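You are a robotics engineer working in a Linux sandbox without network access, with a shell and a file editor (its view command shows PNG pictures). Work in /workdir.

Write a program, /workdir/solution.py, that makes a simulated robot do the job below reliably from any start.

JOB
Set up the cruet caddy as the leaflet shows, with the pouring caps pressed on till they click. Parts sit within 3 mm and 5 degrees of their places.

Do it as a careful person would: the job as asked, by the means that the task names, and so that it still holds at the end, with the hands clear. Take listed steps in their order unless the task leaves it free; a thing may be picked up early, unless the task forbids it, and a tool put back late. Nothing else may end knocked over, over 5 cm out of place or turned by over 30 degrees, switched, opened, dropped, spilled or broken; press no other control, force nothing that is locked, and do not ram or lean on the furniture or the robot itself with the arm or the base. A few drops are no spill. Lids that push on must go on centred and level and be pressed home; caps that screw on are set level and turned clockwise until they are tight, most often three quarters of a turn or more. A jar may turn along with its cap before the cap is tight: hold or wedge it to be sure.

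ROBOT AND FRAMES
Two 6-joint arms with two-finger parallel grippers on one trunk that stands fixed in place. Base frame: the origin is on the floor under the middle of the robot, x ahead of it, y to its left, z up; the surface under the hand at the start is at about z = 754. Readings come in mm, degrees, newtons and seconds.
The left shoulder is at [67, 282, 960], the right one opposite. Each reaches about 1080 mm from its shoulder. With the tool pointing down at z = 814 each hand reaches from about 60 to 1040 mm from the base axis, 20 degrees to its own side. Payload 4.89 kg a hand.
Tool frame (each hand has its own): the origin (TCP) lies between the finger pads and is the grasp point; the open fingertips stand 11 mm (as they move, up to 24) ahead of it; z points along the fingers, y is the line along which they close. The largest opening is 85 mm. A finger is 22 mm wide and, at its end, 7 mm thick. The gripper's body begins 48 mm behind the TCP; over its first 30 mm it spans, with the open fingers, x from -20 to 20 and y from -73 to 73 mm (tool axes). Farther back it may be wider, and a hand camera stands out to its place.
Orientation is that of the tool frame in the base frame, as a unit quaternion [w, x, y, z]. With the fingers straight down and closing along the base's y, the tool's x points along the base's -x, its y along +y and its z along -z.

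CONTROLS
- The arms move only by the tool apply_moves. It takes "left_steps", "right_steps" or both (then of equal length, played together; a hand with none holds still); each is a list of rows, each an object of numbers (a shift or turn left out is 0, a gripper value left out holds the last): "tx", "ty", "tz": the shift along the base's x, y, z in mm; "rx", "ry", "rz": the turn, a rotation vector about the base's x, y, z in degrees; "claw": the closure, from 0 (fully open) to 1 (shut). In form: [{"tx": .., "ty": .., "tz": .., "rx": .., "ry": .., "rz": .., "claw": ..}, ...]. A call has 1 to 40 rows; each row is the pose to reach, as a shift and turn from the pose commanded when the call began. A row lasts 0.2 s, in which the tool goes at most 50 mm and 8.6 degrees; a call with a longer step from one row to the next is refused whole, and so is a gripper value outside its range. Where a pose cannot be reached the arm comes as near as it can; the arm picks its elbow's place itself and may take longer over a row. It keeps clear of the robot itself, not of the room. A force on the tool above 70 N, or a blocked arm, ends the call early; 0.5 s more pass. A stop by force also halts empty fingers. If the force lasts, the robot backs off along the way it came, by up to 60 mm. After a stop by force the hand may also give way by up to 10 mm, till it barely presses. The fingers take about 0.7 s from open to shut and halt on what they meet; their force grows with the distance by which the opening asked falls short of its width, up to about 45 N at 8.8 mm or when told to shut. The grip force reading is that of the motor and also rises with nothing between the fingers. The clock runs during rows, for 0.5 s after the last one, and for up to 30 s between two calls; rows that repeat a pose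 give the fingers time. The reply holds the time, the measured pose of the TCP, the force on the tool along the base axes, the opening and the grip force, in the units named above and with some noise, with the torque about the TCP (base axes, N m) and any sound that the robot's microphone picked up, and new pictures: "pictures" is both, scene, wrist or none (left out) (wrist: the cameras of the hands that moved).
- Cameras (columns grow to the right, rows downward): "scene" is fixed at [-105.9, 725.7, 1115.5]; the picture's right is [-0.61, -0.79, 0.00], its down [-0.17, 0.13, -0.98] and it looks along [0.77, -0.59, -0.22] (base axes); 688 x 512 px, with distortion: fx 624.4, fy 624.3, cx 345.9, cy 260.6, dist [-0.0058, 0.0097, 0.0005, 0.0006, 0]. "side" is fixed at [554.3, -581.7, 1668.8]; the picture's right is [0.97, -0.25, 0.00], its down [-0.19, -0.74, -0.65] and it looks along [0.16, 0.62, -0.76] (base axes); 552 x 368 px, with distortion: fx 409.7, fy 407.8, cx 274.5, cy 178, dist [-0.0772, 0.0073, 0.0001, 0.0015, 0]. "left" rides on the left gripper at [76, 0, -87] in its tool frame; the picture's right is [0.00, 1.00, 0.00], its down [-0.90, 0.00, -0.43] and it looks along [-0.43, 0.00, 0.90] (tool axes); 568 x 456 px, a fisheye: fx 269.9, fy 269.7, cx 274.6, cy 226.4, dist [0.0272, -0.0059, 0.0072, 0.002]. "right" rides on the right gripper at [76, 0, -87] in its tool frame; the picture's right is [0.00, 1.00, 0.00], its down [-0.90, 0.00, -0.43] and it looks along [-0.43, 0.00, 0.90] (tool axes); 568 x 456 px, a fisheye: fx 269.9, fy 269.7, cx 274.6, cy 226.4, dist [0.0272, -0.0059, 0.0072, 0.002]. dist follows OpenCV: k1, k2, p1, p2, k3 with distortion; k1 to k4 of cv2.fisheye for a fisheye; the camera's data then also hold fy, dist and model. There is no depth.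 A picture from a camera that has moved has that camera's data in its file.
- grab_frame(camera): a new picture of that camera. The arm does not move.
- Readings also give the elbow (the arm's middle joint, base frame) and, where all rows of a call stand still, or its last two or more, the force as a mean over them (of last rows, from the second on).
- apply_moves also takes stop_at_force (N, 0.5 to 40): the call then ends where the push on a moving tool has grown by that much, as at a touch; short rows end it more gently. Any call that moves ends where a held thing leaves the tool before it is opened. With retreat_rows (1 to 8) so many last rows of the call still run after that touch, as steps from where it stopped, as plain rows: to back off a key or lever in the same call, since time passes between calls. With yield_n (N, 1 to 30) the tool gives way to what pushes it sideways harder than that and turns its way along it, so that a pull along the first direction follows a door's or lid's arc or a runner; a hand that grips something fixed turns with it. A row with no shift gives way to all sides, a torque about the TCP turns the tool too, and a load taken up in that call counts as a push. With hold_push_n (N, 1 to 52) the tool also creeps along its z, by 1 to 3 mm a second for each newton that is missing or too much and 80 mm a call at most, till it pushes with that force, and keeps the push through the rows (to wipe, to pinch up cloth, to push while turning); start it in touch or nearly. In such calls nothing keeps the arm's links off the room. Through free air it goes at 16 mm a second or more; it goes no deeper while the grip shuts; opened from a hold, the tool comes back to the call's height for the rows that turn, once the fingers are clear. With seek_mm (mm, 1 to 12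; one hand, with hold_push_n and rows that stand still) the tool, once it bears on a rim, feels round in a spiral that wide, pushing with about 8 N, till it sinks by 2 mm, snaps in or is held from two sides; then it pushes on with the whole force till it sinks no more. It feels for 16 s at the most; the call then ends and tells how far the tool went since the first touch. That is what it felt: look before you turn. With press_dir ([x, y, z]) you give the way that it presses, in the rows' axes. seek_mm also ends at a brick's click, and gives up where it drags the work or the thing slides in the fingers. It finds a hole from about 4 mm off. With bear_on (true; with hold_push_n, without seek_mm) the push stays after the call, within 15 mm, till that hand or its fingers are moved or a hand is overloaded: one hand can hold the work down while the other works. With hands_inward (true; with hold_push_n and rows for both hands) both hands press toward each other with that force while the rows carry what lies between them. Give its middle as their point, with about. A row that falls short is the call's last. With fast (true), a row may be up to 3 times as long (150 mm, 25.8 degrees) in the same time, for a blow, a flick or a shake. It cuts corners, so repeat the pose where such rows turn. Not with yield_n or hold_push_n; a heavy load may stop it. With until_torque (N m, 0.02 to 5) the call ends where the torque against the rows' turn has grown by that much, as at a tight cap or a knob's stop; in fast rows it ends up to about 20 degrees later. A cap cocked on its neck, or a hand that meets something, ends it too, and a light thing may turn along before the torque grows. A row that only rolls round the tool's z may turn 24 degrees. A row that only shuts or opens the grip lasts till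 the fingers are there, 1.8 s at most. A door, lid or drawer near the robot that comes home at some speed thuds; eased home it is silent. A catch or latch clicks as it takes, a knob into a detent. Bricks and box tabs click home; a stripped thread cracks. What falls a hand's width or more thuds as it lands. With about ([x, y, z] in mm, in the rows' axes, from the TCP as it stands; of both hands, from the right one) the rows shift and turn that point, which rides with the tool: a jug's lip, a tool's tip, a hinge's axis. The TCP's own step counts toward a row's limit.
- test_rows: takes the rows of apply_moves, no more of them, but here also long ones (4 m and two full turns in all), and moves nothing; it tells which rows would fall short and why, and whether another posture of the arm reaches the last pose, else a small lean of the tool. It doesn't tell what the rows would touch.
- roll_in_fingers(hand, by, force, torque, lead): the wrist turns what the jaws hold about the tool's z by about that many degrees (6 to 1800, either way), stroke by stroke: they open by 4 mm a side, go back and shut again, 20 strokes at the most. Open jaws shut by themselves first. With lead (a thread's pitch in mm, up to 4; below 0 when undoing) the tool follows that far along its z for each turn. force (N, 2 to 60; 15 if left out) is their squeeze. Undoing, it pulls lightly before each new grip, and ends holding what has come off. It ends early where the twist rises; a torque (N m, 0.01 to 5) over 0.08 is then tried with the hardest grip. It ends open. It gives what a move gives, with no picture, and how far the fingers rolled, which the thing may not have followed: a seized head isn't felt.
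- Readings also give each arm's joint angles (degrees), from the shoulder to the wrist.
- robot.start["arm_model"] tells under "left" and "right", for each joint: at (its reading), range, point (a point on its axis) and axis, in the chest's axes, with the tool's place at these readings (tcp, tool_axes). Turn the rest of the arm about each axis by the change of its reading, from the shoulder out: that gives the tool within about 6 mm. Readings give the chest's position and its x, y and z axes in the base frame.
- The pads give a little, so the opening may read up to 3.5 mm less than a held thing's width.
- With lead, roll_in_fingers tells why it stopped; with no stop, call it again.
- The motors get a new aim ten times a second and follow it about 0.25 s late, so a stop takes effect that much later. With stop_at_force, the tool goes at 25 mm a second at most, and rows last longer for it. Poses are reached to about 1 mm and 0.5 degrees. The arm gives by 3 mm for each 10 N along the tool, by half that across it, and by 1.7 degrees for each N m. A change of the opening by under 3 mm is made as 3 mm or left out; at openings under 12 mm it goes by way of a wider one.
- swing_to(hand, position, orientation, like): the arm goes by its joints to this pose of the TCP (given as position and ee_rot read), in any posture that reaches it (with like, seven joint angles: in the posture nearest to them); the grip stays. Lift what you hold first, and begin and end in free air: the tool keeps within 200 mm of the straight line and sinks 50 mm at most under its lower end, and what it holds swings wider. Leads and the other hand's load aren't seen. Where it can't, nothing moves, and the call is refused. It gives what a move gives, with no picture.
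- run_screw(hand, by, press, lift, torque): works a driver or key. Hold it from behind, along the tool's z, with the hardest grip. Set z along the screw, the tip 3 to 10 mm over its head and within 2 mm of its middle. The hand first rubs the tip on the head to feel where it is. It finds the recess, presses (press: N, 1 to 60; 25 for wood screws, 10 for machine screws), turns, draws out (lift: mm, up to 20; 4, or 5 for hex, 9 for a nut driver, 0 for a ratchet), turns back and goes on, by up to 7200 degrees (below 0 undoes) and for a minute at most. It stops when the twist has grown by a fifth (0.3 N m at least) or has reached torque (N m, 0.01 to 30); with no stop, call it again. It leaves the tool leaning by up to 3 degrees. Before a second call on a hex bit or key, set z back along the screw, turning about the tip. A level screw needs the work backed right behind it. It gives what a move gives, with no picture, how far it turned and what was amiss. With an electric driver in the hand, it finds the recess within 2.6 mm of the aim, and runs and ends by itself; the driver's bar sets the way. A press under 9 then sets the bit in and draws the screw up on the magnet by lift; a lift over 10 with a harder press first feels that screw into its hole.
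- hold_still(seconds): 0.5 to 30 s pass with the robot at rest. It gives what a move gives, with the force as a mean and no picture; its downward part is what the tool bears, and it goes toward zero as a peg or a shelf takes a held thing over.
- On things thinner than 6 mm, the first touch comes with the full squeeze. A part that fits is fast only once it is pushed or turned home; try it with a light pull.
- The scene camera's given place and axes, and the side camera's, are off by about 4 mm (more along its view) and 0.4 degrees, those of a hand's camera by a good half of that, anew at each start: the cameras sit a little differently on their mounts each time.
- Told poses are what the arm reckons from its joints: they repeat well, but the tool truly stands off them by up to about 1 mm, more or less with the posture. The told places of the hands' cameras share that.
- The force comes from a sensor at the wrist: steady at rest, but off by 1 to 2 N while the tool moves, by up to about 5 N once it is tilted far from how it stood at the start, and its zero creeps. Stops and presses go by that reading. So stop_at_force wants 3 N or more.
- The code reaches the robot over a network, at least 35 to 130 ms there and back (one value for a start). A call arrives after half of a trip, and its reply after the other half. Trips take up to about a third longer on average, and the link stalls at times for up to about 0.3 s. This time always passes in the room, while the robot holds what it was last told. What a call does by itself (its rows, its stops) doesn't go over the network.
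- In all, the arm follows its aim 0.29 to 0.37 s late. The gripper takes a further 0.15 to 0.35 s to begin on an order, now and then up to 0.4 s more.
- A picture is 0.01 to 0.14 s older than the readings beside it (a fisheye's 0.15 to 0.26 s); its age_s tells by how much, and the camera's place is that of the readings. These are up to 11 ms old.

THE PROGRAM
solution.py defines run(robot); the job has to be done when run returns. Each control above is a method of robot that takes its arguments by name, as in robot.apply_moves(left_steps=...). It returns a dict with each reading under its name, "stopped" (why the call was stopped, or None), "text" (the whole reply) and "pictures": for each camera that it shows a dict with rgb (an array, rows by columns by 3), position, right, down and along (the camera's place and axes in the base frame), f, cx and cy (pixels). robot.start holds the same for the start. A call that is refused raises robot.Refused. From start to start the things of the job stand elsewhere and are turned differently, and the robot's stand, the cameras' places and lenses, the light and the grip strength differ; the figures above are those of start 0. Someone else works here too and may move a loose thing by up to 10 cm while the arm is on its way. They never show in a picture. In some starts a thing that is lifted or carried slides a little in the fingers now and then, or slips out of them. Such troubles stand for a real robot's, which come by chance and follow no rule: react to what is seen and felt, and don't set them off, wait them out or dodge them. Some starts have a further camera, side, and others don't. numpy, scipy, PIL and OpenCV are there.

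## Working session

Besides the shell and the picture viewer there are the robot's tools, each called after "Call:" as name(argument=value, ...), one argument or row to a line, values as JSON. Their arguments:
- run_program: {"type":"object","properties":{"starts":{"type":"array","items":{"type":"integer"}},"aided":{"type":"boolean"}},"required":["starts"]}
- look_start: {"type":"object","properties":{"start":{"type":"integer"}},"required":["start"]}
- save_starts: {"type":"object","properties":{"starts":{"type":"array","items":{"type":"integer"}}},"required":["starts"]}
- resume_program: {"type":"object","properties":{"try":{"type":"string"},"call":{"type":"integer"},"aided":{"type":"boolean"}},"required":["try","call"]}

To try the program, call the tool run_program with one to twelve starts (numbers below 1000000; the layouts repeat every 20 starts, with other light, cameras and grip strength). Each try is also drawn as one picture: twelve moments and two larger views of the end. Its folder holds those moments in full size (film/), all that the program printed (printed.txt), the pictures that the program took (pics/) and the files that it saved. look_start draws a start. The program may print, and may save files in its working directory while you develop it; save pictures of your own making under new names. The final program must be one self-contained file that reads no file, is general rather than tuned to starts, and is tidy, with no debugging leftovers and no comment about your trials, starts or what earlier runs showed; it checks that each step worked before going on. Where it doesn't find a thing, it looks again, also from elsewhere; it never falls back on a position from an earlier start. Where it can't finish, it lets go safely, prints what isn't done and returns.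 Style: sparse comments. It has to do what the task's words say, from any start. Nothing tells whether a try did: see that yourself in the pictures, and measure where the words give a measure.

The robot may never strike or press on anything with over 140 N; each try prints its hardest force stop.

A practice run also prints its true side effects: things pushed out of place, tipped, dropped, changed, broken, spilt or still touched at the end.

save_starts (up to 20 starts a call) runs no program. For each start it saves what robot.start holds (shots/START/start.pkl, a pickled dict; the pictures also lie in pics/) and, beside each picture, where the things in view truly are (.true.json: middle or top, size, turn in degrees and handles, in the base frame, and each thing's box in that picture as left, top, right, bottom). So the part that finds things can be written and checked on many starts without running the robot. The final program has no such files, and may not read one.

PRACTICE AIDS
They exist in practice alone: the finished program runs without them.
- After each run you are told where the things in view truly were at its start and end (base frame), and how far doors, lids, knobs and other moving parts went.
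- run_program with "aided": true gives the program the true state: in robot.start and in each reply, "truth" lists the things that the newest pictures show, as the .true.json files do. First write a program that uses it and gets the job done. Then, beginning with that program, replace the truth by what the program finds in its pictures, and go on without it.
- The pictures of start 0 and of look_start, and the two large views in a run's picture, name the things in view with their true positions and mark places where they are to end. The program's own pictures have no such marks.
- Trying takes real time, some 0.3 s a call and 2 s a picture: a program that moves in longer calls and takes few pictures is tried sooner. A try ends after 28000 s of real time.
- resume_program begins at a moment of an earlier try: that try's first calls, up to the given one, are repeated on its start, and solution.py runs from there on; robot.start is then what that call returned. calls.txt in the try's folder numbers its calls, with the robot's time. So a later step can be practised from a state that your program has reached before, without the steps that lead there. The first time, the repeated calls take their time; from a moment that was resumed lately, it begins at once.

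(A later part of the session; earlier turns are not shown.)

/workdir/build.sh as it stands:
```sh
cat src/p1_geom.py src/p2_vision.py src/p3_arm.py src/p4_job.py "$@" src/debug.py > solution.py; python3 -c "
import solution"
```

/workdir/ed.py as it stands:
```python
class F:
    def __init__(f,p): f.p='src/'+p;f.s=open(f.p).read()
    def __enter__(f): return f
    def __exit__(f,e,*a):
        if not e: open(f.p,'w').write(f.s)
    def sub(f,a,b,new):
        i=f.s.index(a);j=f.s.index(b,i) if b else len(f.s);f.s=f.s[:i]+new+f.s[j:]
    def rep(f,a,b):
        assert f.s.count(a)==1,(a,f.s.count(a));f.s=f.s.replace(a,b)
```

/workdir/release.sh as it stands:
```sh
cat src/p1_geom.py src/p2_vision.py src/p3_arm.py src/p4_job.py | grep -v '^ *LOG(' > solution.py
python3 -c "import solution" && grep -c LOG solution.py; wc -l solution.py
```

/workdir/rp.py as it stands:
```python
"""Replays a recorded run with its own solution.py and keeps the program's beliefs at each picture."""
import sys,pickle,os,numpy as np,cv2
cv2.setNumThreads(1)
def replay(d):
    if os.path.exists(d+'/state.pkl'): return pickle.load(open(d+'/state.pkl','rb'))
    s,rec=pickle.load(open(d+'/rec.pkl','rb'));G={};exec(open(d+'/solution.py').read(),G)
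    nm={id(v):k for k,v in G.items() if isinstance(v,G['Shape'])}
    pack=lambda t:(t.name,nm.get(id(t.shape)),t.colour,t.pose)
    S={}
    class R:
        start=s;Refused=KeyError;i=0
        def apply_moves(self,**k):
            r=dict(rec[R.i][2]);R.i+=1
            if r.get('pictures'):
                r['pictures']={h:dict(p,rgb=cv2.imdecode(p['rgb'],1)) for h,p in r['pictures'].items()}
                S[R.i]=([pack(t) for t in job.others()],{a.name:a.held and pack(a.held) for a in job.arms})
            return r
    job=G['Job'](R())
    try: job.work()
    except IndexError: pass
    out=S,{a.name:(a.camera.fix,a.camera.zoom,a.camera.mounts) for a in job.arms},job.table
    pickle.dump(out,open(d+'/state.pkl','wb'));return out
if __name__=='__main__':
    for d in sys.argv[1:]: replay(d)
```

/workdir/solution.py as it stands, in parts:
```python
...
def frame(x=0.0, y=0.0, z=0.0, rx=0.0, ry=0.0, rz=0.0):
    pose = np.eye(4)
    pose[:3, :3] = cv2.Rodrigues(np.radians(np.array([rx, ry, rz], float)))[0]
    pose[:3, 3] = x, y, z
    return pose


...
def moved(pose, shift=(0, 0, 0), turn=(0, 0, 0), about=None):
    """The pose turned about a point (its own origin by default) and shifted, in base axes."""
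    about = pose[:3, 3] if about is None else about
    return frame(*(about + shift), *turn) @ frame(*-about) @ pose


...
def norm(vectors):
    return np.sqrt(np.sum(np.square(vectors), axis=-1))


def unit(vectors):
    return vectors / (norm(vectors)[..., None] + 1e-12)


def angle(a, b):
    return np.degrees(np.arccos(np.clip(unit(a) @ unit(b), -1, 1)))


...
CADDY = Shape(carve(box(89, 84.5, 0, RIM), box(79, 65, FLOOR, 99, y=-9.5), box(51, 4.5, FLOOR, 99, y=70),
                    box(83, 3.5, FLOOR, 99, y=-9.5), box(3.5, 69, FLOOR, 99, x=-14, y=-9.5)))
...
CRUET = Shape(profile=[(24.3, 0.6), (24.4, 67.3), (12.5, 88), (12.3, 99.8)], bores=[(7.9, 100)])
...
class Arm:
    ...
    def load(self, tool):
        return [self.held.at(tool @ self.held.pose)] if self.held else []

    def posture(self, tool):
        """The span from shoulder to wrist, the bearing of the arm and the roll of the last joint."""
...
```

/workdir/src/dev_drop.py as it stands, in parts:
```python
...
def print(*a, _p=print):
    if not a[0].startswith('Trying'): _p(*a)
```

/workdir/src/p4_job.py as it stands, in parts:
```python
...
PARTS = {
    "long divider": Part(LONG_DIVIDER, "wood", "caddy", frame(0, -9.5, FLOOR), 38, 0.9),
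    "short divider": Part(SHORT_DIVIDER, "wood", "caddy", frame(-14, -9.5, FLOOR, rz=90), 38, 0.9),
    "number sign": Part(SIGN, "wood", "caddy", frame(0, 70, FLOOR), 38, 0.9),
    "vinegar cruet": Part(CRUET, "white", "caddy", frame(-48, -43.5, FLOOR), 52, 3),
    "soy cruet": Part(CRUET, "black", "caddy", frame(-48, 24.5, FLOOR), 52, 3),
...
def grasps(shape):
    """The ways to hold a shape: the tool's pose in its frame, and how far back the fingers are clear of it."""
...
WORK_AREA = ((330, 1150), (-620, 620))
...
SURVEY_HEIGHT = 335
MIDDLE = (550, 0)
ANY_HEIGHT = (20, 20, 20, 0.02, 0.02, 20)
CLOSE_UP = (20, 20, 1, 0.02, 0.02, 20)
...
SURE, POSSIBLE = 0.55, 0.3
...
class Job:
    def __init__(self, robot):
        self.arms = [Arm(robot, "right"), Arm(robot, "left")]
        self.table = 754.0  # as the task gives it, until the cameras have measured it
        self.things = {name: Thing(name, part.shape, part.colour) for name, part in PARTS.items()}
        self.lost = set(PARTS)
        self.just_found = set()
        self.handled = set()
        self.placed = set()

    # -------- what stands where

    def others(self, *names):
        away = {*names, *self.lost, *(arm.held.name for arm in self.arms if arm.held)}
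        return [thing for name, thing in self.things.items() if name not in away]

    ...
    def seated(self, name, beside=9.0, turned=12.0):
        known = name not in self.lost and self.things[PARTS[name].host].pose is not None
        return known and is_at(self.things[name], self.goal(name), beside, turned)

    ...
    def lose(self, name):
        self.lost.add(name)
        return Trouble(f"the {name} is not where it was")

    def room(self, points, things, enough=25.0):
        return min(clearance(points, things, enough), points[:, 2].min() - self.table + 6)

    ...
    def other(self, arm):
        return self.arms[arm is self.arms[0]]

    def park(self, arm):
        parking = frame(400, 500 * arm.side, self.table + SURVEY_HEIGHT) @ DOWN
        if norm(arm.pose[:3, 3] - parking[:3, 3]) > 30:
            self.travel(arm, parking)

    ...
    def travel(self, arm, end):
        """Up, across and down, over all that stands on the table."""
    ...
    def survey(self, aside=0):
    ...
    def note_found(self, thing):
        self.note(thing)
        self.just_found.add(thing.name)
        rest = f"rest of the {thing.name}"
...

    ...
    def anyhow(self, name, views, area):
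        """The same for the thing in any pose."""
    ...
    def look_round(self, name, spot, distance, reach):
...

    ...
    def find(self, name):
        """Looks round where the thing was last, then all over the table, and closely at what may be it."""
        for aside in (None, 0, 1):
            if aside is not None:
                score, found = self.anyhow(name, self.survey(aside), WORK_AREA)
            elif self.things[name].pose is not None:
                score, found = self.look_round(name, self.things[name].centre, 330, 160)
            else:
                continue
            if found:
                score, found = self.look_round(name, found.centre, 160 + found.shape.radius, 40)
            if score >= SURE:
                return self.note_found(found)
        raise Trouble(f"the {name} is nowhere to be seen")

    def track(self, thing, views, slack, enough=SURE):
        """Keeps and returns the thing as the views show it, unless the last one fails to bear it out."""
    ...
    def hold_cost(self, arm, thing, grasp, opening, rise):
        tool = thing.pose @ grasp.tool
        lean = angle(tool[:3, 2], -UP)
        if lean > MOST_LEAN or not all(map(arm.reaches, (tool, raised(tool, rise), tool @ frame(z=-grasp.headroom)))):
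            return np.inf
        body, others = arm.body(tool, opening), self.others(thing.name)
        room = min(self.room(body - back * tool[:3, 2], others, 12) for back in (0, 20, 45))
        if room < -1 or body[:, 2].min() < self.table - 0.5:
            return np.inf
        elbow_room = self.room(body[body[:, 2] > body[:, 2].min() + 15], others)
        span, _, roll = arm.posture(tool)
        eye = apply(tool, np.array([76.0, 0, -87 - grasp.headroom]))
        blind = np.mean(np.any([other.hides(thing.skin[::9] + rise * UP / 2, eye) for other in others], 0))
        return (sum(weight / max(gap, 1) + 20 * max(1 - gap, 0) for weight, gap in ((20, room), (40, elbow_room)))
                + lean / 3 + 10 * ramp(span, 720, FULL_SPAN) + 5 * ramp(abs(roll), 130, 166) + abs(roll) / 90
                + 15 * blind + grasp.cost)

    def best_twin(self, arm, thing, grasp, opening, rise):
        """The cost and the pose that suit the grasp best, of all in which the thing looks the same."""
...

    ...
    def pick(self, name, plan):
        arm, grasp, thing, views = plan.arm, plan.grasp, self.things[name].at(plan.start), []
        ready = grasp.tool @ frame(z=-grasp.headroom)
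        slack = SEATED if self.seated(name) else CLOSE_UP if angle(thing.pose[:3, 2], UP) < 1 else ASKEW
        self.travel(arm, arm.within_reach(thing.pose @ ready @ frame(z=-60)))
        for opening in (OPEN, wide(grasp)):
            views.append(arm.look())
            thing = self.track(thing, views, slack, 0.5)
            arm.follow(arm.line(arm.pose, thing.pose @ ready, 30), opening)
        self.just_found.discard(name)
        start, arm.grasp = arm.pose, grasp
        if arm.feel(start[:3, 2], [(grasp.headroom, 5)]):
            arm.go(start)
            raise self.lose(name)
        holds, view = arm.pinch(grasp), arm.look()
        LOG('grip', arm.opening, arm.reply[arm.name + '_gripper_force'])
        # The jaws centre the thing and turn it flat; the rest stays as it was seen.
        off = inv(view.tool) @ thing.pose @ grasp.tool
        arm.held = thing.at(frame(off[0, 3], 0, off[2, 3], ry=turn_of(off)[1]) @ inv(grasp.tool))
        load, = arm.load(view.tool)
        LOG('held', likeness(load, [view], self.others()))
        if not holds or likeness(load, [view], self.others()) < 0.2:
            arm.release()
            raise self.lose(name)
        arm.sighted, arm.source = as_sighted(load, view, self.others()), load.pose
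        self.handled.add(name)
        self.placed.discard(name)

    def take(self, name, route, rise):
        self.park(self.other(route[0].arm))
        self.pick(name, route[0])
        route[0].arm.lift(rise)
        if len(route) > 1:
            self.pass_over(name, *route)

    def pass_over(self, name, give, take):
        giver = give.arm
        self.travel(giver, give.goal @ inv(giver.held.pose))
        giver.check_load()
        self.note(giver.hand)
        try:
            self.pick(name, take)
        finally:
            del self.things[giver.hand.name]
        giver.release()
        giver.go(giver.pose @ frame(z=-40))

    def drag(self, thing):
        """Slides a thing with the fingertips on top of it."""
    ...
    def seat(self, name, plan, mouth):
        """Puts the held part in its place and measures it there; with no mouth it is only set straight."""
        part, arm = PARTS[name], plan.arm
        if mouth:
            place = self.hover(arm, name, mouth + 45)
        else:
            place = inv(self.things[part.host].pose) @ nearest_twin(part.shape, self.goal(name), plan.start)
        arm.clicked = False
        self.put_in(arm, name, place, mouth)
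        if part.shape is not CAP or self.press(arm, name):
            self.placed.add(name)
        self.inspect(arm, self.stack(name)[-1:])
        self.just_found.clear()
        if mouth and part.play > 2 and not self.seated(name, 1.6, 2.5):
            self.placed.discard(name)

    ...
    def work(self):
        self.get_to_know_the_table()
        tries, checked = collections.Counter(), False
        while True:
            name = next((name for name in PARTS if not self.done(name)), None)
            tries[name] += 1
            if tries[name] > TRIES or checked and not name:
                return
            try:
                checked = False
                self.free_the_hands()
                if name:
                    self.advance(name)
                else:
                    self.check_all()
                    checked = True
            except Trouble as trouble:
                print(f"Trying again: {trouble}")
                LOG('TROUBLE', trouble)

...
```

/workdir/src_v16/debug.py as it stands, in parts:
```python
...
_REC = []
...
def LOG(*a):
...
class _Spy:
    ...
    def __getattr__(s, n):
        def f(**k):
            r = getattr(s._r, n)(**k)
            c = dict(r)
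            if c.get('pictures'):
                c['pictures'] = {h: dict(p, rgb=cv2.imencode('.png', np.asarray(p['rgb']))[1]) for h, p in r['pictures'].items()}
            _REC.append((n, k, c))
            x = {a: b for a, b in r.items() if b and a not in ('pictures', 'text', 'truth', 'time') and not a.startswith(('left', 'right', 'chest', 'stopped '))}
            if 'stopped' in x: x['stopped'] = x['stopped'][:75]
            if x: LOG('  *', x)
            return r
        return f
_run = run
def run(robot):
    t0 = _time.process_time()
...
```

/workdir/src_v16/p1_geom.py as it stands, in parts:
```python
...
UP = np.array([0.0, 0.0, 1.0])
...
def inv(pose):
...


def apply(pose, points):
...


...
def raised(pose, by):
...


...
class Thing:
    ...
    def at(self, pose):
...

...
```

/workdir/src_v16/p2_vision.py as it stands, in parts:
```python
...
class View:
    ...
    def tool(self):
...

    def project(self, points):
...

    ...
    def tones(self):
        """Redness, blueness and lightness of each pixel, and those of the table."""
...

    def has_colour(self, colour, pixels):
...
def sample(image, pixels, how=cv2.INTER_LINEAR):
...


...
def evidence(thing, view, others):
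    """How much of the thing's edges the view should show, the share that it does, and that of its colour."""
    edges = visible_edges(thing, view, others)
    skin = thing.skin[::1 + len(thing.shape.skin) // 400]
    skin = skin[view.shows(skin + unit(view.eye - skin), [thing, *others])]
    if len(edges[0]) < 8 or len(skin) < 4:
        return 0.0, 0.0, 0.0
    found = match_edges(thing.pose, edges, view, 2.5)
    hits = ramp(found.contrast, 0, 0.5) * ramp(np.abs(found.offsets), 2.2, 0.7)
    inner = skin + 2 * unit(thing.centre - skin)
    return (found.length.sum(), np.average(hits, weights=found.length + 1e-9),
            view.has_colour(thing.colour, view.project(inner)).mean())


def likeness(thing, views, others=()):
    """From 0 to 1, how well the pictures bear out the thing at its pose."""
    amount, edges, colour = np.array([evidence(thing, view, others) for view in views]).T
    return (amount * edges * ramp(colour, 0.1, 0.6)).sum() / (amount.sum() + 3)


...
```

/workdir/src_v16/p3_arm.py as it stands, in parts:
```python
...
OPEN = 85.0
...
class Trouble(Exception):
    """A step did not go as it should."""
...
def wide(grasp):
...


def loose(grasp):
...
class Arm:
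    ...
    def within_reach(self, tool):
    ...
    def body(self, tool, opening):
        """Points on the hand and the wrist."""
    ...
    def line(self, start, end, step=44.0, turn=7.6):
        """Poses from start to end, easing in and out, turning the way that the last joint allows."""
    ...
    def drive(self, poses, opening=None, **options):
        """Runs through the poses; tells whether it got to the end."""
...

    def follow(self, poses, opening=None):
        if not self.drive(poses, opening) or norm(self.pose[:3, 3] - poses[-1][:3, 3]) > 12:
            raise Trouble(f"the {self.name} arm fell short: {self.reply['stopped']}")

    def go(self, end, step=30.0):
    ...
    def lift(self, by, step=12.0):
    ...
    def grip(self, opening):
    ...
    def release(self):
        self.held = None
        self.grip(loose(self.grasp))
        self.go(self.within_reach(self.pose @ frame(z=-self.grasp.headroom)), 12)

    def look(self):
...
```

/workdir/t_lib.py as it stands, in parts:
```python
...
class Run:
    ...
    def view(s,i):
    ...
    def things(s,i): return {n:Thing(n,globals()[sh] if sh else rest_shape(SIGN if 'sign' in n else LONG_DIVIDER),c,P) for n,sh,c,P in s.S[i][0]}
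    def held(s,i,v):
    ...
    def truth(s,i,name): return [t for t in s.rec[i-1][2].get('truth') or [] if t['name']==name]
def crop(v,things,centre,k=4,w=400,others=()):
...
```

View /workdir/v/a.png

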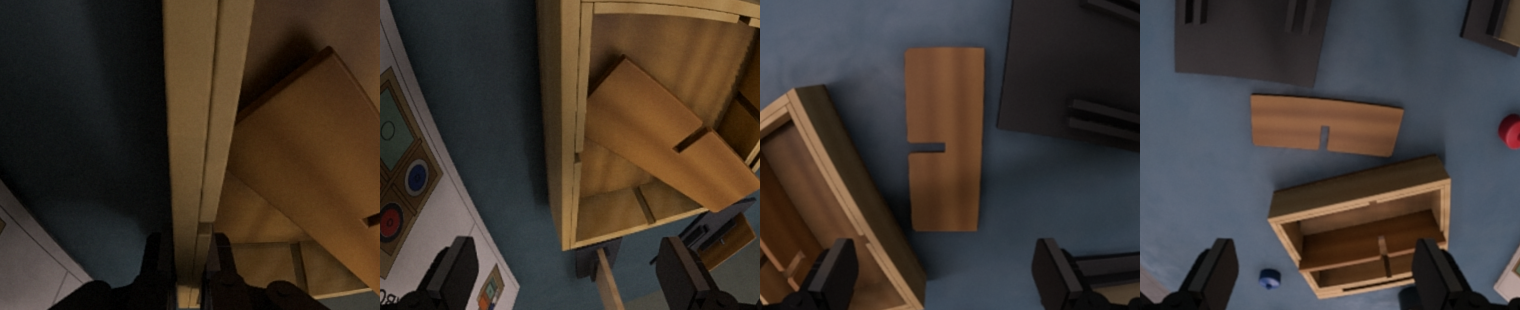

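```bash
cd /workdir && cat > call.py <<'EOF'
import sys,pickle
from solution import *
import solution as S
np.set_printoptions(precision=0,suppress=True,linewidth=200)
def show(d,ids,text=True):
    s,rec=pickle.load(open('runs/'+d+'/rec.pkl','rb'))
    class R: start=s
    for i in ids:
        n,k,r=rec[i-1];h='left' if 'left_steps' in k else 'right';a=Arm(R,h);a.reply=rec[i-2][2];P=a.pose;w=k[h+'_steps'][-1];a.reply=r
        E=moved(P,[w[x] for x in('tx','ty','tz')],[w[x] for x in('rx','ry','rz')])
        f=lambda T:'%s z%s p%s'%(T[:3,3],100*T[:3,2],np.array(a.posture(T)))
        sys.stdout.write('%s %d %s %drows %s -> %s\n   got %s j%s %s\n'%(d,i,h,len(k[h+'_steps']),f(P),f(E),f(a.pose),np.array(r[h+'_joint angles']),' '.join(l for l in r['text'].split('\n') if not l.startswith(('left_','right_','time','chest')))[:260] if text else ''))
if __name__=='__main__':
    for a in sys.argv[1:]:
        d,*ids=a.split(',');show(d,map(int,ids))
EOF
python3 call.py 018_start131,273,274,275 018_start133,405,407 018_start136,378 018_start138,126,131 018_start132,502
```

```text
018_start131 273 right 4rows [525. -43. 989.] z[ 43.  75. -50.] p[329.   9.  31.] -> [ 508.  -73. 1009.] z[ 43.  75. -50.] p[303.   5.  36.]
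   got [ 508.  -73. 1009.] z[ 43.  75. -50.] p[302.   5.  36.] j[  5.   8.   0. 137. 190.  45. -36.] right joints allow a turn about the tool's z of: [210.0, -140.0]
018_start131 274 left 16rows [556.  11. 970.] z[-43. -74. -51.] p[575.  -9. -37.] -> [440. -80. 828.] z[  -0.    0. -100.] p[527. -40.  -5.]
   got [500. -33. 942.] z[-28. -37. -89.] p[553. -23. -17.] j[ 23.  23.   0.  95. 110.  63. -17.] left joints allow a turn about the tool's z of: [150.0, -190.0] stops so far: 1, the hardest at 82 N stopped in row 9 (left hand): the force on the tool passed its limit at 82 N (the readings are from after the stop) (hand on the other arm); the commanded pose
018_start131 275 right 14rows [ 494.  -84. 1001.] z[ 39.  76. -52.] p[289.   3.  42.] -> [ 386. -511. 1070.] z[  -3.    4. -100.] p[419. -39.  41.]
   got [ 387. -511. 1070.] z[  -2.    4. -100.] p[419. -39.  41.] j[-39. -23.   0. 118.  92.  89. -41.] right joints allow a turn about the tool's z of: [210.0, -130.0] stops so far: 1, the hardest at 82 N
018_start133 405 left 15rows [571.  36. 987.] z[-36. -64. -68.] p[580.  -9. -30.] -> [480. -16. 882.] z[   0.    0. -100.] p[517. -33.  33.]
   got [492.  -7. 964.] z[ -7. -12. -99.] p[542. -29.  29.] j[ 29.  17.   0.  97. 114.  82.  29.] left hand out of reach, approached as far as the arm can: row 11 (row 11: the arm would meet the other arm; short by 8.0 mm and 1.0 degrees) left joints allow a turn about the tool's z of: [200.0, -140.0]
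018_start133 407 left 9rows [482. -16. 956.] z[   0.   -0. -100.] p[544. -33.  33.] -> [470. -24. 874.] z[  7.  11. -99.] p[522. -38.  37.]
   got [470. -24. 874.] z[  7.  11. -99.] p[522. -38.  37.] j[ 38.  25.   0. 101. 126.  98.  37.] left joints allow a turn about the tool's z of: [210.0, -130.0]
018_start136 378 left 5rows [ 680. -160.  835.] z[  -0.   -1. -100.] p[747. -34.   4.] -> [ 680. -160.  794.] z[   1.   -0. -100.] p[740. -34.   4.]
   got [ 680. -161.  817.] z[   1.   -0. -100.] p[744. -34.   4.] j[ 34.  59.   0.  49. 108.  90.   4.] left hand out of reach, approached as far as the arm can: row 3 (row 3: the arm would meet the other arm; short by 9.0 mm and 0.0 degrees) left joints allow a turn about the tool's z of: [170.0, -170.0]
018_start138 126 left 5rows [665. 201. 842.] z[  -0.    1. -100.] p[546.  -8.  -8.] -> [665. 202. 781.] z[   1.    1. -100.] p[532.  -8.  -8.]
   got [664. 198. 795.] z[   1.   -4. -100.] p[530.  -7. -10.] j[  7.  35.   0.  99. 135.  88. -10.] left joints allow a turn about the tool's z of: [160.0, -180.0]
018_start138 131 left 4rows [665. 201. 840.] z[   0.    1. -100.] p[543.  -8.  -8.] -> [665. 202. 781.] z[   1.    1. -100.] p[532.  -8.  -8.]
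   got [664. 199. 793.] z[   2.   -4. -100.] p[527.  -7. -10.] j[  7.  35.   0. 100. 136.  88. -10.] left joints allow a turn about the tool's z of: [160.0, -180.0]
018_start132 502 left 8rows [ 592. -221.  813.] z[  -0.    0. -100.] p[729. -41.  12.] -> [ 592. -221.  967.] z[  -0.    0. -100.] p[765. -41.  12.]
   got [ 592. -221.  946.] z[   0.    0. -100.] p[758. -41.  12.] j[41. 51.  0. 44. 95. 90. 12.] left joints allow a turn about the tool's z of: [180.0, -160.0] heard: thud stopped in row 7 (left hand): the held thing left the tool; the commanded pose is now the measured one
```

```bash
cd /workdir && python3 - <<'EOF'
import pickle
s,rec=pickle.load(open('runs/018_start138/rec.pkl','rb'));r=rec[125][2];print(r['left_contact_force'],r['left_wrist_torque'],r['left_grip_width'])
EOF
awk '/== soy/{p=1} /== blue/{p=0} p' runs/018_start132/log.txt | cut -c1-130; grep -E "sits (red|soy)|track (red|soy)|calib" runs/018_start132/log.txt | tail -7 | cut -c1-130; python3 - <<'EOF'
from t_lib import *
R=Run('018_start132');ims=[]
ks=sorted(R.S)
for i in [k for k in ks if 212<k<226][:5]+ks[-2:]:
    v=R.view(i);t=R.truth(i,'soy cruet');print(i,t and (t[0]['centre'],t[0]['tilt']))
    ims.append(crop(v,[],np.array([783,-86,820]),2,300))
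cv2.imwrite('v/a.png',np.hstack(ims[:5]))
EOF
```

```text
[-12.6, -2.8, 33.5] [-1.6, 0.19, -0.43] 86.8
[193] == soy cruet 52 ((14.73 right 49 0.00 0.00))
[196] track soy cruet <-0.04 0.15 -0.57 | -0.00 -0.00 0.00> 0.80
[198] track soy cruet <0.12 -0.00 -0.62 | -0.00 -0.00 0.00> 0.77
[202] grip 47.70 23.40
[202] held 0.52
[206] load <0.00 0.00 -0.05 | -0.00 -0.00 -0.00> 0.73 0.73
[206] track caddy <-0.08 -0.23 0.17 | -0.00 -0.00 0.07> 0.86
[208] load <-0.00 0.01 -0.09 | -0.00 0.10 0.00> 0.84 0.84
[208] track caddy <0.36 0.33 0.17 | -0.00 -0.00 -0.01> 0.95
[211]   * {'stopped': 'stopped in row 6 (right hand): the force on the tool changed by as much as '}
[211] lowered -1.42 <0.42 -0.15 -1.42 | -0.35 0.03 0.05>
[218] track caddy <-0.13 -0.37 -0.05 | -0.00 0.00 -0.04> 0.93
[218] track soy cruet <0.06 -0.81 0.00 | -0.00 0.00 0.00> 0.07
[218] TROUBLE the soy cruet is not where it was
[224] standing soy cruet 0.20 <786.04 -88.29 743.47 | -0.00 -0.00 0.00>
[224] anyhow soy cruet 0.28 (675.20 133.03 45.26) 85.85
[231] standing soy cruet 0.16 <667.89 171.99 743.43 | 0.00 -0.00 -0.00>
[231] anyhow soy cruet 0.21 (699.74 213.83 40.35) 118.66
[249] standing soy cruet 0.40 <785.14 -84.71 743.66 | -0.00 0.00 -0.00>
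[249] anyhow soy cruet 0.42 (784.30 -84.75 57.38) 0.33
[258] standing soy cruet 0.23 <783.87 -86.49 743.55 | 0.00 -0.00 0.00>
[258] anyhow soy cruet 0.10 (783.65 -84.06 57.72) 1.03
[275] standing soy cruet 0.37 <785.85 -84.88 743.46 | -0.00 0.00 0.00>
[275] anyhow soy cruet 0.53 (279.39 135.37 107.62) 92.00
[281] standing soy cruet 0.32 <244.10 146.06 743.44 | 0.00 0.00 0.00>
[281] anyhow soy cruet 0.84 (779.25 -80.63 60.37) 2.20
[281] == soy cruet 0 ((23.89 right 49 0.00 0.00))
[284] track soy cruet <-1.21 4.93 -0.00 | -0.00 0.00 0.00> 0.32
[286] track soy cruet <-0.42 0.05 0.00 | -0.00 -0.00 0.00> 0.32
[290] grip 46.60 18.30
[290] held 0.42
[293] load <-0.00 0.00 0.02 | 0.00 -0.03 -0.00> 0.61 0.61
[293] track caddy <-0.19 0.16 0.37 | 0.00 -0.00 0.01> 0.87
[295]   * {'stopped': 'stopped in row 7 (right hand): the force on the tool changed by as much as '}
[295] lowered 1.62 <0.32 0.16 1.62 | 0.02 0.05 0.11>
[302] track caddy <0.15 -0.06 -0.00 | -0.00 -0.00 -0.05> 0.91
[302] track soy cruet <1.67 0.93 0.00 | 0.00 0.00 0.00> 0.52
[302] sits soy cruet <-48.71 26.28 8.00 | -0.00 0.00 82.52> <1.67 0.93 0.00 | 0.00 0.00 0.00>
[302] sits soy cruet <-48.71 26.28 8.00 | -0.00 0.00 82.52> <1.67 0.93 0.00 | 0.00 0.00 0.00>
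[358] track red cap <-0.15 0.16 -0.26 | -0.00 -0.00 -0.00> 0.90
[360] track red cap <-0.06 0.18 0.08 | -0.00 -0.00 0.00> 0.84
[385] track red cap <0.16 0.28 -0.00 | -0.00 0.00 0.00> 0.88
[385] sits red cap <-48.51 26.03 98.00 | -0.00 0.00 -112.48> <0.16 0.28 -0.00 | -0.00 0.00 -0.00>
[548] track red cap <-0.02 -0.23 0.00 | -0.00 0.00 -0.00> 0.84
[548] sits red cap <-48.71 26.13 98.00 | -0.00 0.00 -112.48> <-0.02 -0.23 0.00 | -0.00 0.00 -0.00>
216 ([784.0, -84.0, 801.0], 0)
218 ([784.0, -84.0, 801.0], 0)
220 ([784.0, -84.0, 801.0], 0)
222 ([784.0, -84.0, 801.0], 0)
224 ([784.0, -84.0, 801.0], 0)
546 ([783.0, -86.0, 801.0], 0)
548 ([783.0, -86.0, 801.0], 0)
```

View /workdir/v/a.png

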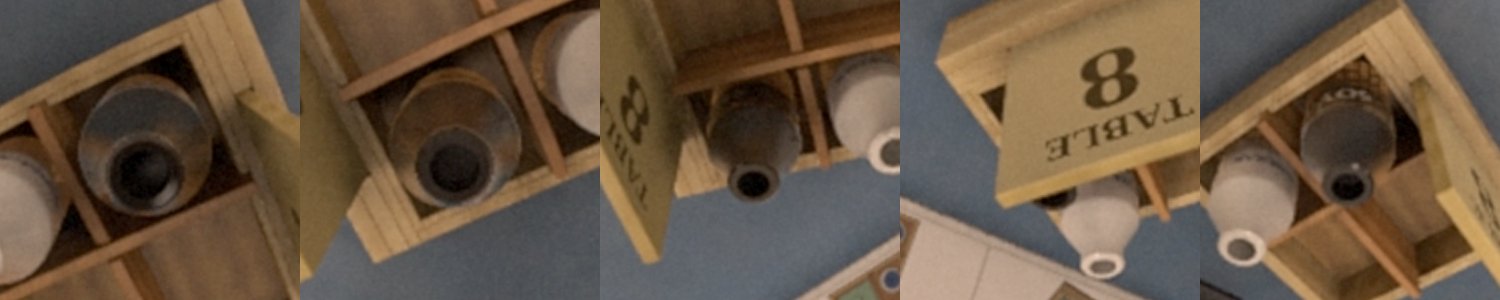

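```bash
cd /workdir && cat > scores.py <<'EOF'
import glob,re,collections,sys
D=collections.defaultdict(list)
for f in [g for a in sys.argv[1:] for g in glob.glob(f'runs/{a}*/log.txt')]:
    ph='';cur=''
    if 'start134' in f: continue
    for l in open(f):
        w=l.split()
        if len(w)<2: continue
        if w[1]=='==': ph='pick';cur=w[2]
        if w[1]=='held': D['held',cur].append((float(w[-1]),f[14:17],w[0]));ph='carry'
        if w[1]=='lowered': ph='inspect'
        if w[1]=='load': D['load',cur].append((float(w[-1]),f[14:17],w[0]))
        if w[1]=='track': D[ph,w[2]].append((float(w[-1]),f[14:17],w[0]))
        if w[1]=='standing' and not ph: D['survey',w[2]].append((float(w[4]),f[14:17],w[0]))
for k in sorted(D):
    v=sorted(D[k])
    if v[0][0]<dict(held=.4,load=.5,pick=.65,inspect=.55,survey=.55,carry=.75)[k[0]] or k[1]=='caddy': print(*k,'med',v[len(v)//2][0],' '.join('%.2f@%s%s'%x for x in v[:4]))
EOF
python3 scores.py 011 017 018
```

```text
carry caddy med 0.92 0.75@75/[288] 0.76@123[176] 0.77@136[235] 0.78@127[322]
carry chilli med 0.75 0.70@133[397] 0.75@133[395]
held vinegar med 0.63 0.18@126[138] 0.25@126[163] 0.27@136[206] 0.29@122[119]
inspect caddy med 0.92 0.78@132[462] 0.79@128[318] 0.81@136[468] 0.82@128[323]
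inspect soy med 0.89 0.07@132[218] 0.52@132[302] 0.64@120[163] 0.67@135[163]
load short med 0.85 0.48@132[74] 0.66@130[74] 0.76@122[74] 0.80@70/[75]
load soy med 0.84 0.49@124[151] 0.61@132[293] 0.62@124[153] 0.70@130[150]
load vinegar med 0.8 0.14@126[169] 0.27@126[167] 0.34@133[208] 0.38@122[125]
pick chilli med 0.83 0.07@128[227] 0.69@72/[229] 0.70@129[229] 0.71@124[251]
pick red med 0.87 0.00@125[213] 0.00@126[238] 0.00@70/[196] 0.53@75/[406]
pick short med 0.97 0.50@77/[175] 0.52@77/[173] 0.70@77/[113] 0.73@77/[111]
pick soy med 0.83 0.32@132[284] 0.32@132[286] 0.51@136[258] 0.54@66/[167]
pick vinegar med 0.91 0.54@126[159] 0.56@126[134] 0.68@126[157] 0.71@126[132]
survey soy med 0.8 0.48@120[33] 0.70@130[33] 0.73@123[33] 0.73@127[33]
```

```bash
cd /workdir && export OMP_NUM_THREADS=1; ls -d runs/017_* runs/018_start136 | xargs -P2 -n1 python3 rp.py; python3 - <<'EOF'
from t_lib import *
ims=[]
for d,i,n in [('017_start126',134,'vinegar cruet'),('017_start126',138,'vinegar cruet'),('017_start126',169,'vinegar cruet'),('017_start122',119,'vinegar cruet'),('018_start136',258,'soy cruet')]:
    R=Run(d);v=R.view(i);T=R.things(i);t=T.pop(n,None) or R.held(i,v);print(np.array(evidence(t,v,list(T.values()))),v.tones[1],sample(v.tones[0],v.project(apply(t.pose,np.array([[0,0,62.]])))))
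    ims.append(crop(v,[t],t.centre+20*UP,1.5,260))
cv2.imwrite('v/a.png',np.hstack(ims))
EOF
```

```text
Trying again: the right arm fell short: stopped in row 25 (right hand): the held thing left the tool; the commanded pose is now the measured one
Trying again: the right arm fell short: stopped in row 5 (right hand): the held thing left the tool; the commanded pose is now the measured one
Trying again: the red cap is not where it was
Trying again: the vinegar cruet is not where it was
Trying again: the red cap is not where it was
Trying again: the chilli pot is not where it was
Still running in the background as job /tmp/bash_jobs.1000/c6446948d12f (pid 5706).
```

View /workdir/v/a.png

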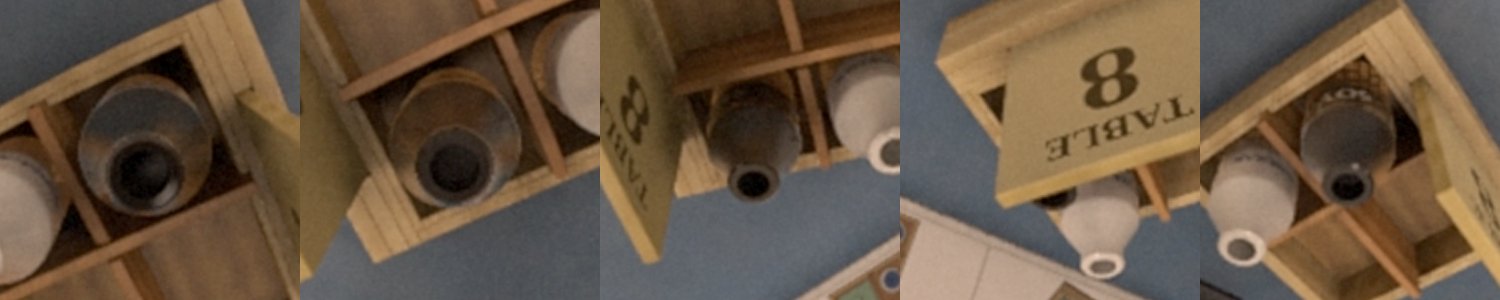

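```bash
tail -5 /tmp/bash_jobs.1000/c6446948d12f/stdout; cat /tmp/bash_jobs.1000/c6446948d12f/stderr | tail -3
```

```text
[189.97   0.83   0.44] [-0.35 -0.02  4.68] [[-0.03 -0.08  4.49]]
[182.05   0.68   0.24] [-0.34 -0.03  4.53] [[-0.01 -0.11  4.38]]
[181.39   0.74   0.18] [-0.34 -0.02  4.78] [[-0.02 -0.1   4.52]]
[177.84   0.76   0.3 ] [-0.17  0.    4.39] [[ 0.01 -0.06  4.44]]
[163.42   0.64   0.48] [-0.22  0.08  4.63] [[ 0.12 -0.03  3.66]]
```

View /workdir/v/a.png

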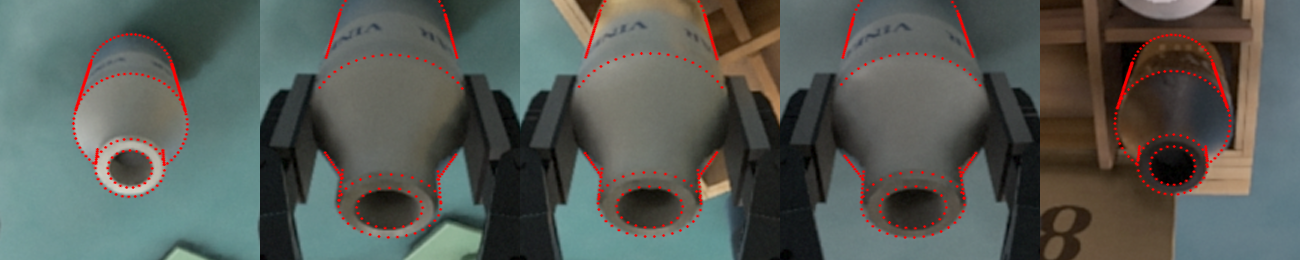

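```bash
cd /workdir && python3 - <<'EOF'
from ed import F
with F('p2_vision.py') as f:
    f.sub('''    inner = skin + 2 * unit(thing.centre - skin)''','def likeness','''    colour = view.has_colour(thing.colour, view.project(skin + 2 * unit(thing.centre - skin))).mean()
    holders = [view.tool[:3, 3]] + [other.centre for other in others if other.shape is CADDY]
    if thing.shape is CRUET and norm(holders - thing.centre).min() < 80:
        colour = max(colour, 0.5)  # its glaze mirrors what is close by
    return found.length.sum(), np.average(hits, weights=found.length + 1e-9), colour


''')
with F('p3_arm.py') as f:
    f.rep('''    def follow(self, poses, opening=None):
        if not self.drive(poses, opening) or''','''    def follow(self, poses, opening=None, **options):
        if not self.drive(poses, opening, **options) or''')
with F('p4_job.py') as f:
    f.rep('''        giver.go(giver.pose @ frame(z=-40))
''','''        giver.go(giver.pose @ frame(z=-40))
        self.park(giver)
''')
    f.rep('''        for opening in (OPEN, wide(grasp)):
            views.append(arm.look())
            thing = self.track(thing, views, slack, 0.5)
            arm.follow(arm.line(arm.pose, thing.pose @ ready, 30), opening)
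''','''        roomy = self.room(arm.body(thing.pose @ ready, OPEN), self.others()) > 8
        for opening in (OPEN if roomy else wide(grasp), wide(grasp)):
            views.append(arm.look())
            thing = self.track(thing, views, slack, 0.5)
            arm.follow([arm.pose] * 3 + arm.line(arm.pose, thing.pose @ ready, 30), opening, stop_at_force=12)
''')
    f.rep('''        self.park(self.other(route[0].arm))
        self.pick(name, route[0])
        route[0].arm.lift(rise)
''','''        self.park(self.other(route[0].arm))
        self.pick(name, route[0])
        route[0].arm.lift(rise)
''')
    f.rep('''            arm.go(start)
            raise self.lose(name)
''','''            self.misses.append(thing.pose @ grasp.tool)
            arm.go(start)
            raise self.lose(name)
''')
    f.rep('''            arm.release()
            raise self.lose(name)
''','''            self.misses.append(view.tool)
            arm.release()
            raise self.lose(name)
''')
    f.rep('''        self.placed = set()
''','''        self.placed = set()
        self.tries = collections.Counter()
        self.misses = []  # poses of the tool at which a grasp has failed
''')
    f.rep("PARKING_PLACEHOLDER" if 0 else "MIDDLE = (550, 0)\n",'''PARKING = {"left": (400, 500), "right": (400, -500)}
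MIDDLE = (550, 0)
''')
    f.rep("frame(400, 500 * arm.side, self.table","frame(*PARKING[arm.name], self.table")
    f.rep('''        if room < -1 or body[:, 2].min() < self.table - 0.5:
''','''        crowded = norm(body[:, :2] - PARKING[self.other(arm).name]).min() < 125
        if room < -1 or crowded or body[:, 2].min() < self.table - 0.5:
''')
    f.rep('''        return (sum(weight / max(gap, 1)''','''        missed = sum(norm((miss - tool)[:3, 3]) < 15 and angle(miss[:3, 2], tool[:3, 2]) < 20 for miss in self.misses)
        return (sum(weight / max(gap, 1)''')
    f.rep("+ 15 * blind + grasp.cost)","+ 15 * blind + 20 * missed + grasp.cost)")
    f.rep("        if mouth and part.play > 2 and not self.seated(name, 1.6, 2.5):","        if (mouth or self.tries[name] < 4) and part.play > 2 and not self.seated(name, 1.6, 2.5):")
    f.rep("        tries, checked = collections.Counter(), False\n","        checked = False\n")
    f.rep("            tries[name] += 1\n            if tries[name] >","            self.tries[name] += 1\n            if self.tries[name] >")
    f.rep('''            if found:
                score, found = self.look_round(name, found.centre, 160 + found.shape.radius, 40)
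            if score >= SURE:
                return self.note_found(found)
''','''            for _ in range(2) if found else ():
                spot = found.centre
                score, found = self.look_round(name, spot, 160 + found.shape.radius, 40)
                if score < SURE:
                    break
                if norm(found.centre - spot) < 80:
                    return self.note_found(found)
''')
    f.rep("                score, found = self.anyhow(name, self.survey(aside), WORK_AREA)","                _, found = self.anyhow(name, self.survey(aside), WORK_AREA)")
    f.rep("                score, found = self.look_round(name, self.things[name].centre, 330, 160)","                _, found = self.look_round(name, self.things[name].centre, 330, 160)")
EOF
cat src/dev_collect.py t_fall.py; python3 -c "
from solution import *
print([(round(g.headroom),g.tool[2,3].round()) for g in grasps(CRUET)[:2]])"; grep -E "^\[(30[5-9]|31[0-7])\]" runs/018_start134/log.txt | cut -c1-170
```

```text
def _collect(self):
    self.get_to_know_the_table()
    rng = np.random.default_rng(int(self.table * 1000))
    for name in PARTS:
        try:
            if name in self.lost:
                continue
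            thing, goal = self.things[name], self.things['caddy'].pose @ frame(z=60)
            plan = self.plan(thing, thing.pose, 0)
            LOG('==', name, plan.cost)
            if plan.cost == np.inf:
                continue
            arm = plan.arm
            self.pick(name, plan)
            way = rng.uniform(40, 330)
            arm.lift(min(way, 135), 30)
            to = unit((goal[:3, 3] - arm.pose[:3, 3]) * (1, 1, 0)) if way > 135 else UP
            if way > 200:
                arm.go(arm.within_reach(moved(arm.pose, to * (way - 200))))
            arm.drive([arm.within_reach(moved(arm.pose, to * k * (28 if way > 135 else 2))) for k in (.4, 1.2, 2.2, 3.2, 4, 4.4)], loose(arm.grasp))
            x, y, _ = arm.load(arm.pose)[0].centre
            arm.held = None
            self.lost.add(name)
            self.look_at(self.arms[int(y > 0)], np.array([x, y, self.table]), [(-75, 15, 330), (0, 25, 340), (75, 15, 330)])
            LOG('DROP', name, x, y)
        except Trouble as t:
            LOG('TROUBLE', t)
            for arm in self.arms:
                if arm.held:
                    arm.release()
Job.work = _collect
from drops import *
from multiprocessing import Pool
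def one(d):
    out=[];extra=[]
    for R,th,V,oth,xy,t in drops(d):
        if not t: continue
        for o in oth:
            if o.name.startswith('rest'): o.colour='black'
        t0=time.time();area=[(c-150,c+150) for c in xy];plate=th.colour=='wood'
        s0,f0=search(th,frame(z=R.table+8*plate),V,area,[o for o in oth+extra if not(plate and o.name.startswith('rest'))])
        s,f=search_fallen(th,V,area,R.table,oth+extra,[f0.pose] if f0 else [])
        e=norm(f.centre-t['centre']);tilt=angle(f.pose[:3,2],UP);ok=e<4 and abs(tilt-t['tilt'])<8
        txt='%s %-6s true %3d got %3d err %5.1f L %.2f stand %.2f %s %.0fs'%(d[-2:],th.name[:6],t['tilt'],tilt,e,s,s0,'' if ok else 'BAD',time.time()-t0)
        im=None
        if not ok:
            im=np.hstack([crop(v,[f],np.array(t['centre']),3 if 'cap' in th.name else 1.4 if plate else 2,230,oth) for v in V[:2]]);cv2.putText(im,txt[:30],(2,14),0,.5,(0,255,255))
        if e<10: extra.append(f)
        out.append((txt,im,ok,t['tilt']>3,s,s0))
    return out
out=sum(Pool(2).map(one,sys.argv[1:] or sorted(glob.glob('runs/012_*'))),[])
for o in out:
    if not o[2] or o[3] and o[4]<o[5]+.08 or o[4]<.7: print(o[0])
print(sum(o[2] for o in out),len(out))
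ims=[o[1] for o in out if o[1] is not None]
if ims:
    while len(ims)%3: ims.append(ims[0]*0)
    cv2.imwrite('v/a.png',np.vstack([np.hstack(ims[k:k+3]) for k in range(0,len(ims),3)]))
[307] standing long divider 0.57 <844.08 -25.17 765.35 | 0.00 0.00 -99.37>
[307] anyhow long divider 0.65 (847.22 -18.46 21.98) 165.02
[307] == long divider 38 ((188.73 right 6 33.25 52.50) (20.31 left 6 52.50 45.00))
[309] track long divider <-0.59 0.28 -1.91 | -0.01 -0.02 0.19> 0.85
[311] track long divider <-1.37 -0.01 -0.85 | -0.02 -0.21 -0.09> 0.87
[315] grip 10.10 32.60
[315] held 0.00
[317]   * {'stopped': 'stopped in row 4 (right hand): the held thing left the tool; the commanded '}
[317] TROUBLE the right arm fell short: stopped in row 4 (right hand): the held thing left the tool; the commanded pose is now the measured one
[317] == long divider 38 ((175.39 right 6 33.01 52.50) (20.31 left 6 52.50 45.00))Traceback (most recent call last):
  File "<string>", line 3, in <module>
    print([(round(g.headroom),g.tool[2,3].round()) for g in grasps(CRUET)[:2]])
    ~~~~~^^^^^^^^^^^^^^^^^^^^^^^^^^^^^^^^^^^^^^^^^^^^^^^^^^^^^^^^^^^^^^^^^^^^^^
  File "/workdir/solution.py", line 1674, in print
    if not a[0].startswith('Trying'): _p(*a)
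           ^^^^^^^^^^^^^^^
AttributeError: 'list' object has no attribute 'startswith'
```

```bash
cd /workdir && python3 - <<'EOF'
from ed import F
with F('p3_arm.py') as f:
    f.rep("        self.grip(loose(self.grasp))\n","        self.grip(max(loose(self.grasp), self.opening + 8))\n")
with F('p4_job.py') as f:
    f.rep("            self.misses.append(thing.pose @ grasp.tool)\n","")
    f.rep("            self.misses.append(view.tool)\n","")
    f.rep('''        self.pick(name, route[0])
        route[0].arm.lift(rise)
''','''        self.misses.append(route[0].start @ route[0].grasp.tool)
        self.pick(name, route[0])
        self.misses.pop()
        route[0].arm.lift(rise)
''')
with F('debug.py') as f:
    f.rep("            _REC.append((n, k, c))\n","""            _REC.append((n, k, c))
            if c.get('pictures'):
                _STATE[len(_REC)] = ([_pack(t) for t in _JOB[0].others()], {a.name: a.held and _pack(a.held) for a in _JOB[0].arms})
""")
    f.rep("_run = run\n","""_run, _init, _JOB, _STATE = run, Job.__init__, [], {}
_NM = {id(v): k for k, v in list(globals().items()) if isinstance(v, Shape)}
_pack = lambda t: (t.name, _NM.get(id(t.shape)), t.colour, t.pose)
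Job.__init__ = lambda s, r: _JOB.insert(0, s) or _init(s, r)
""")
    f.s+="    pickle.dump((_STATE, {a.name: (a.camera.fix, a.camera.zoom, a.camera.mounts) for a in _JOB[0].arms}, _JOB[0].table), open('state.pkl', 'wb'))\n"
EOF
cat > src/dev_over.py <<'EOF'


_hover = Job.hover
_DROPPED = set()
def _drop_hover(self, arm, name, height):
    rng = np.random.default_rng(int(self.table * 1000))
    chosen = list(PARTS)[rng.choice([0, 0, 1, 1, 2, 3, 5, 7]):]
    rng = np.random.default_rng(int(self.table * 1000) + list(PARTS).index(name))
    if name in _DROPPED or name not in chosen or name == 'number sign' != chosen[0]:
        return _hover(self, arm, name, height)
    _DROPPED.add(name)
    _, goal = self.best_twin(arm, arm.held.at(self.goal(name)), arm.grasp, loose(arm.grasp), height)
    end = raised(goal, self.table + 150 - goal[2, 3]) @ inv(arm.held.pose)
    way = (end - arm.pose)[:3, 3] * (1, 1, 0)
    end = moved(end, -unit(way) * rng.uniform(0, 50), (0, 0, rng.uniform(-30, 30)))
    self.travel(arm, arm.within_reach(moved(end, -70 * unit(way))))
    arm.drive([arm.within_reach(moved(end, -k * unit(way))) for k in (60, 45, 30, 15, 0, 0, 0, 0)], loose(arm.grasp))
    LOG('TROUBLE DROP')
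    raise Trouble('drop')
Job.hover = _drop_hover
TRIES = 5
def print(*a, _p=print):
    if not str(a[0]).startswith('Trying'): _p(*a)
EOF
sh build.sh src/dev_over.py; sed -i 's/G={};exec/rec=rec[:int(os.environ.get("UPTO",9999))];G={};exec/' rp.py; UPTO=140 OMP_NUM_THREADS=1 python3 rp.py runs/018_start134
```

```text
(no output)
```

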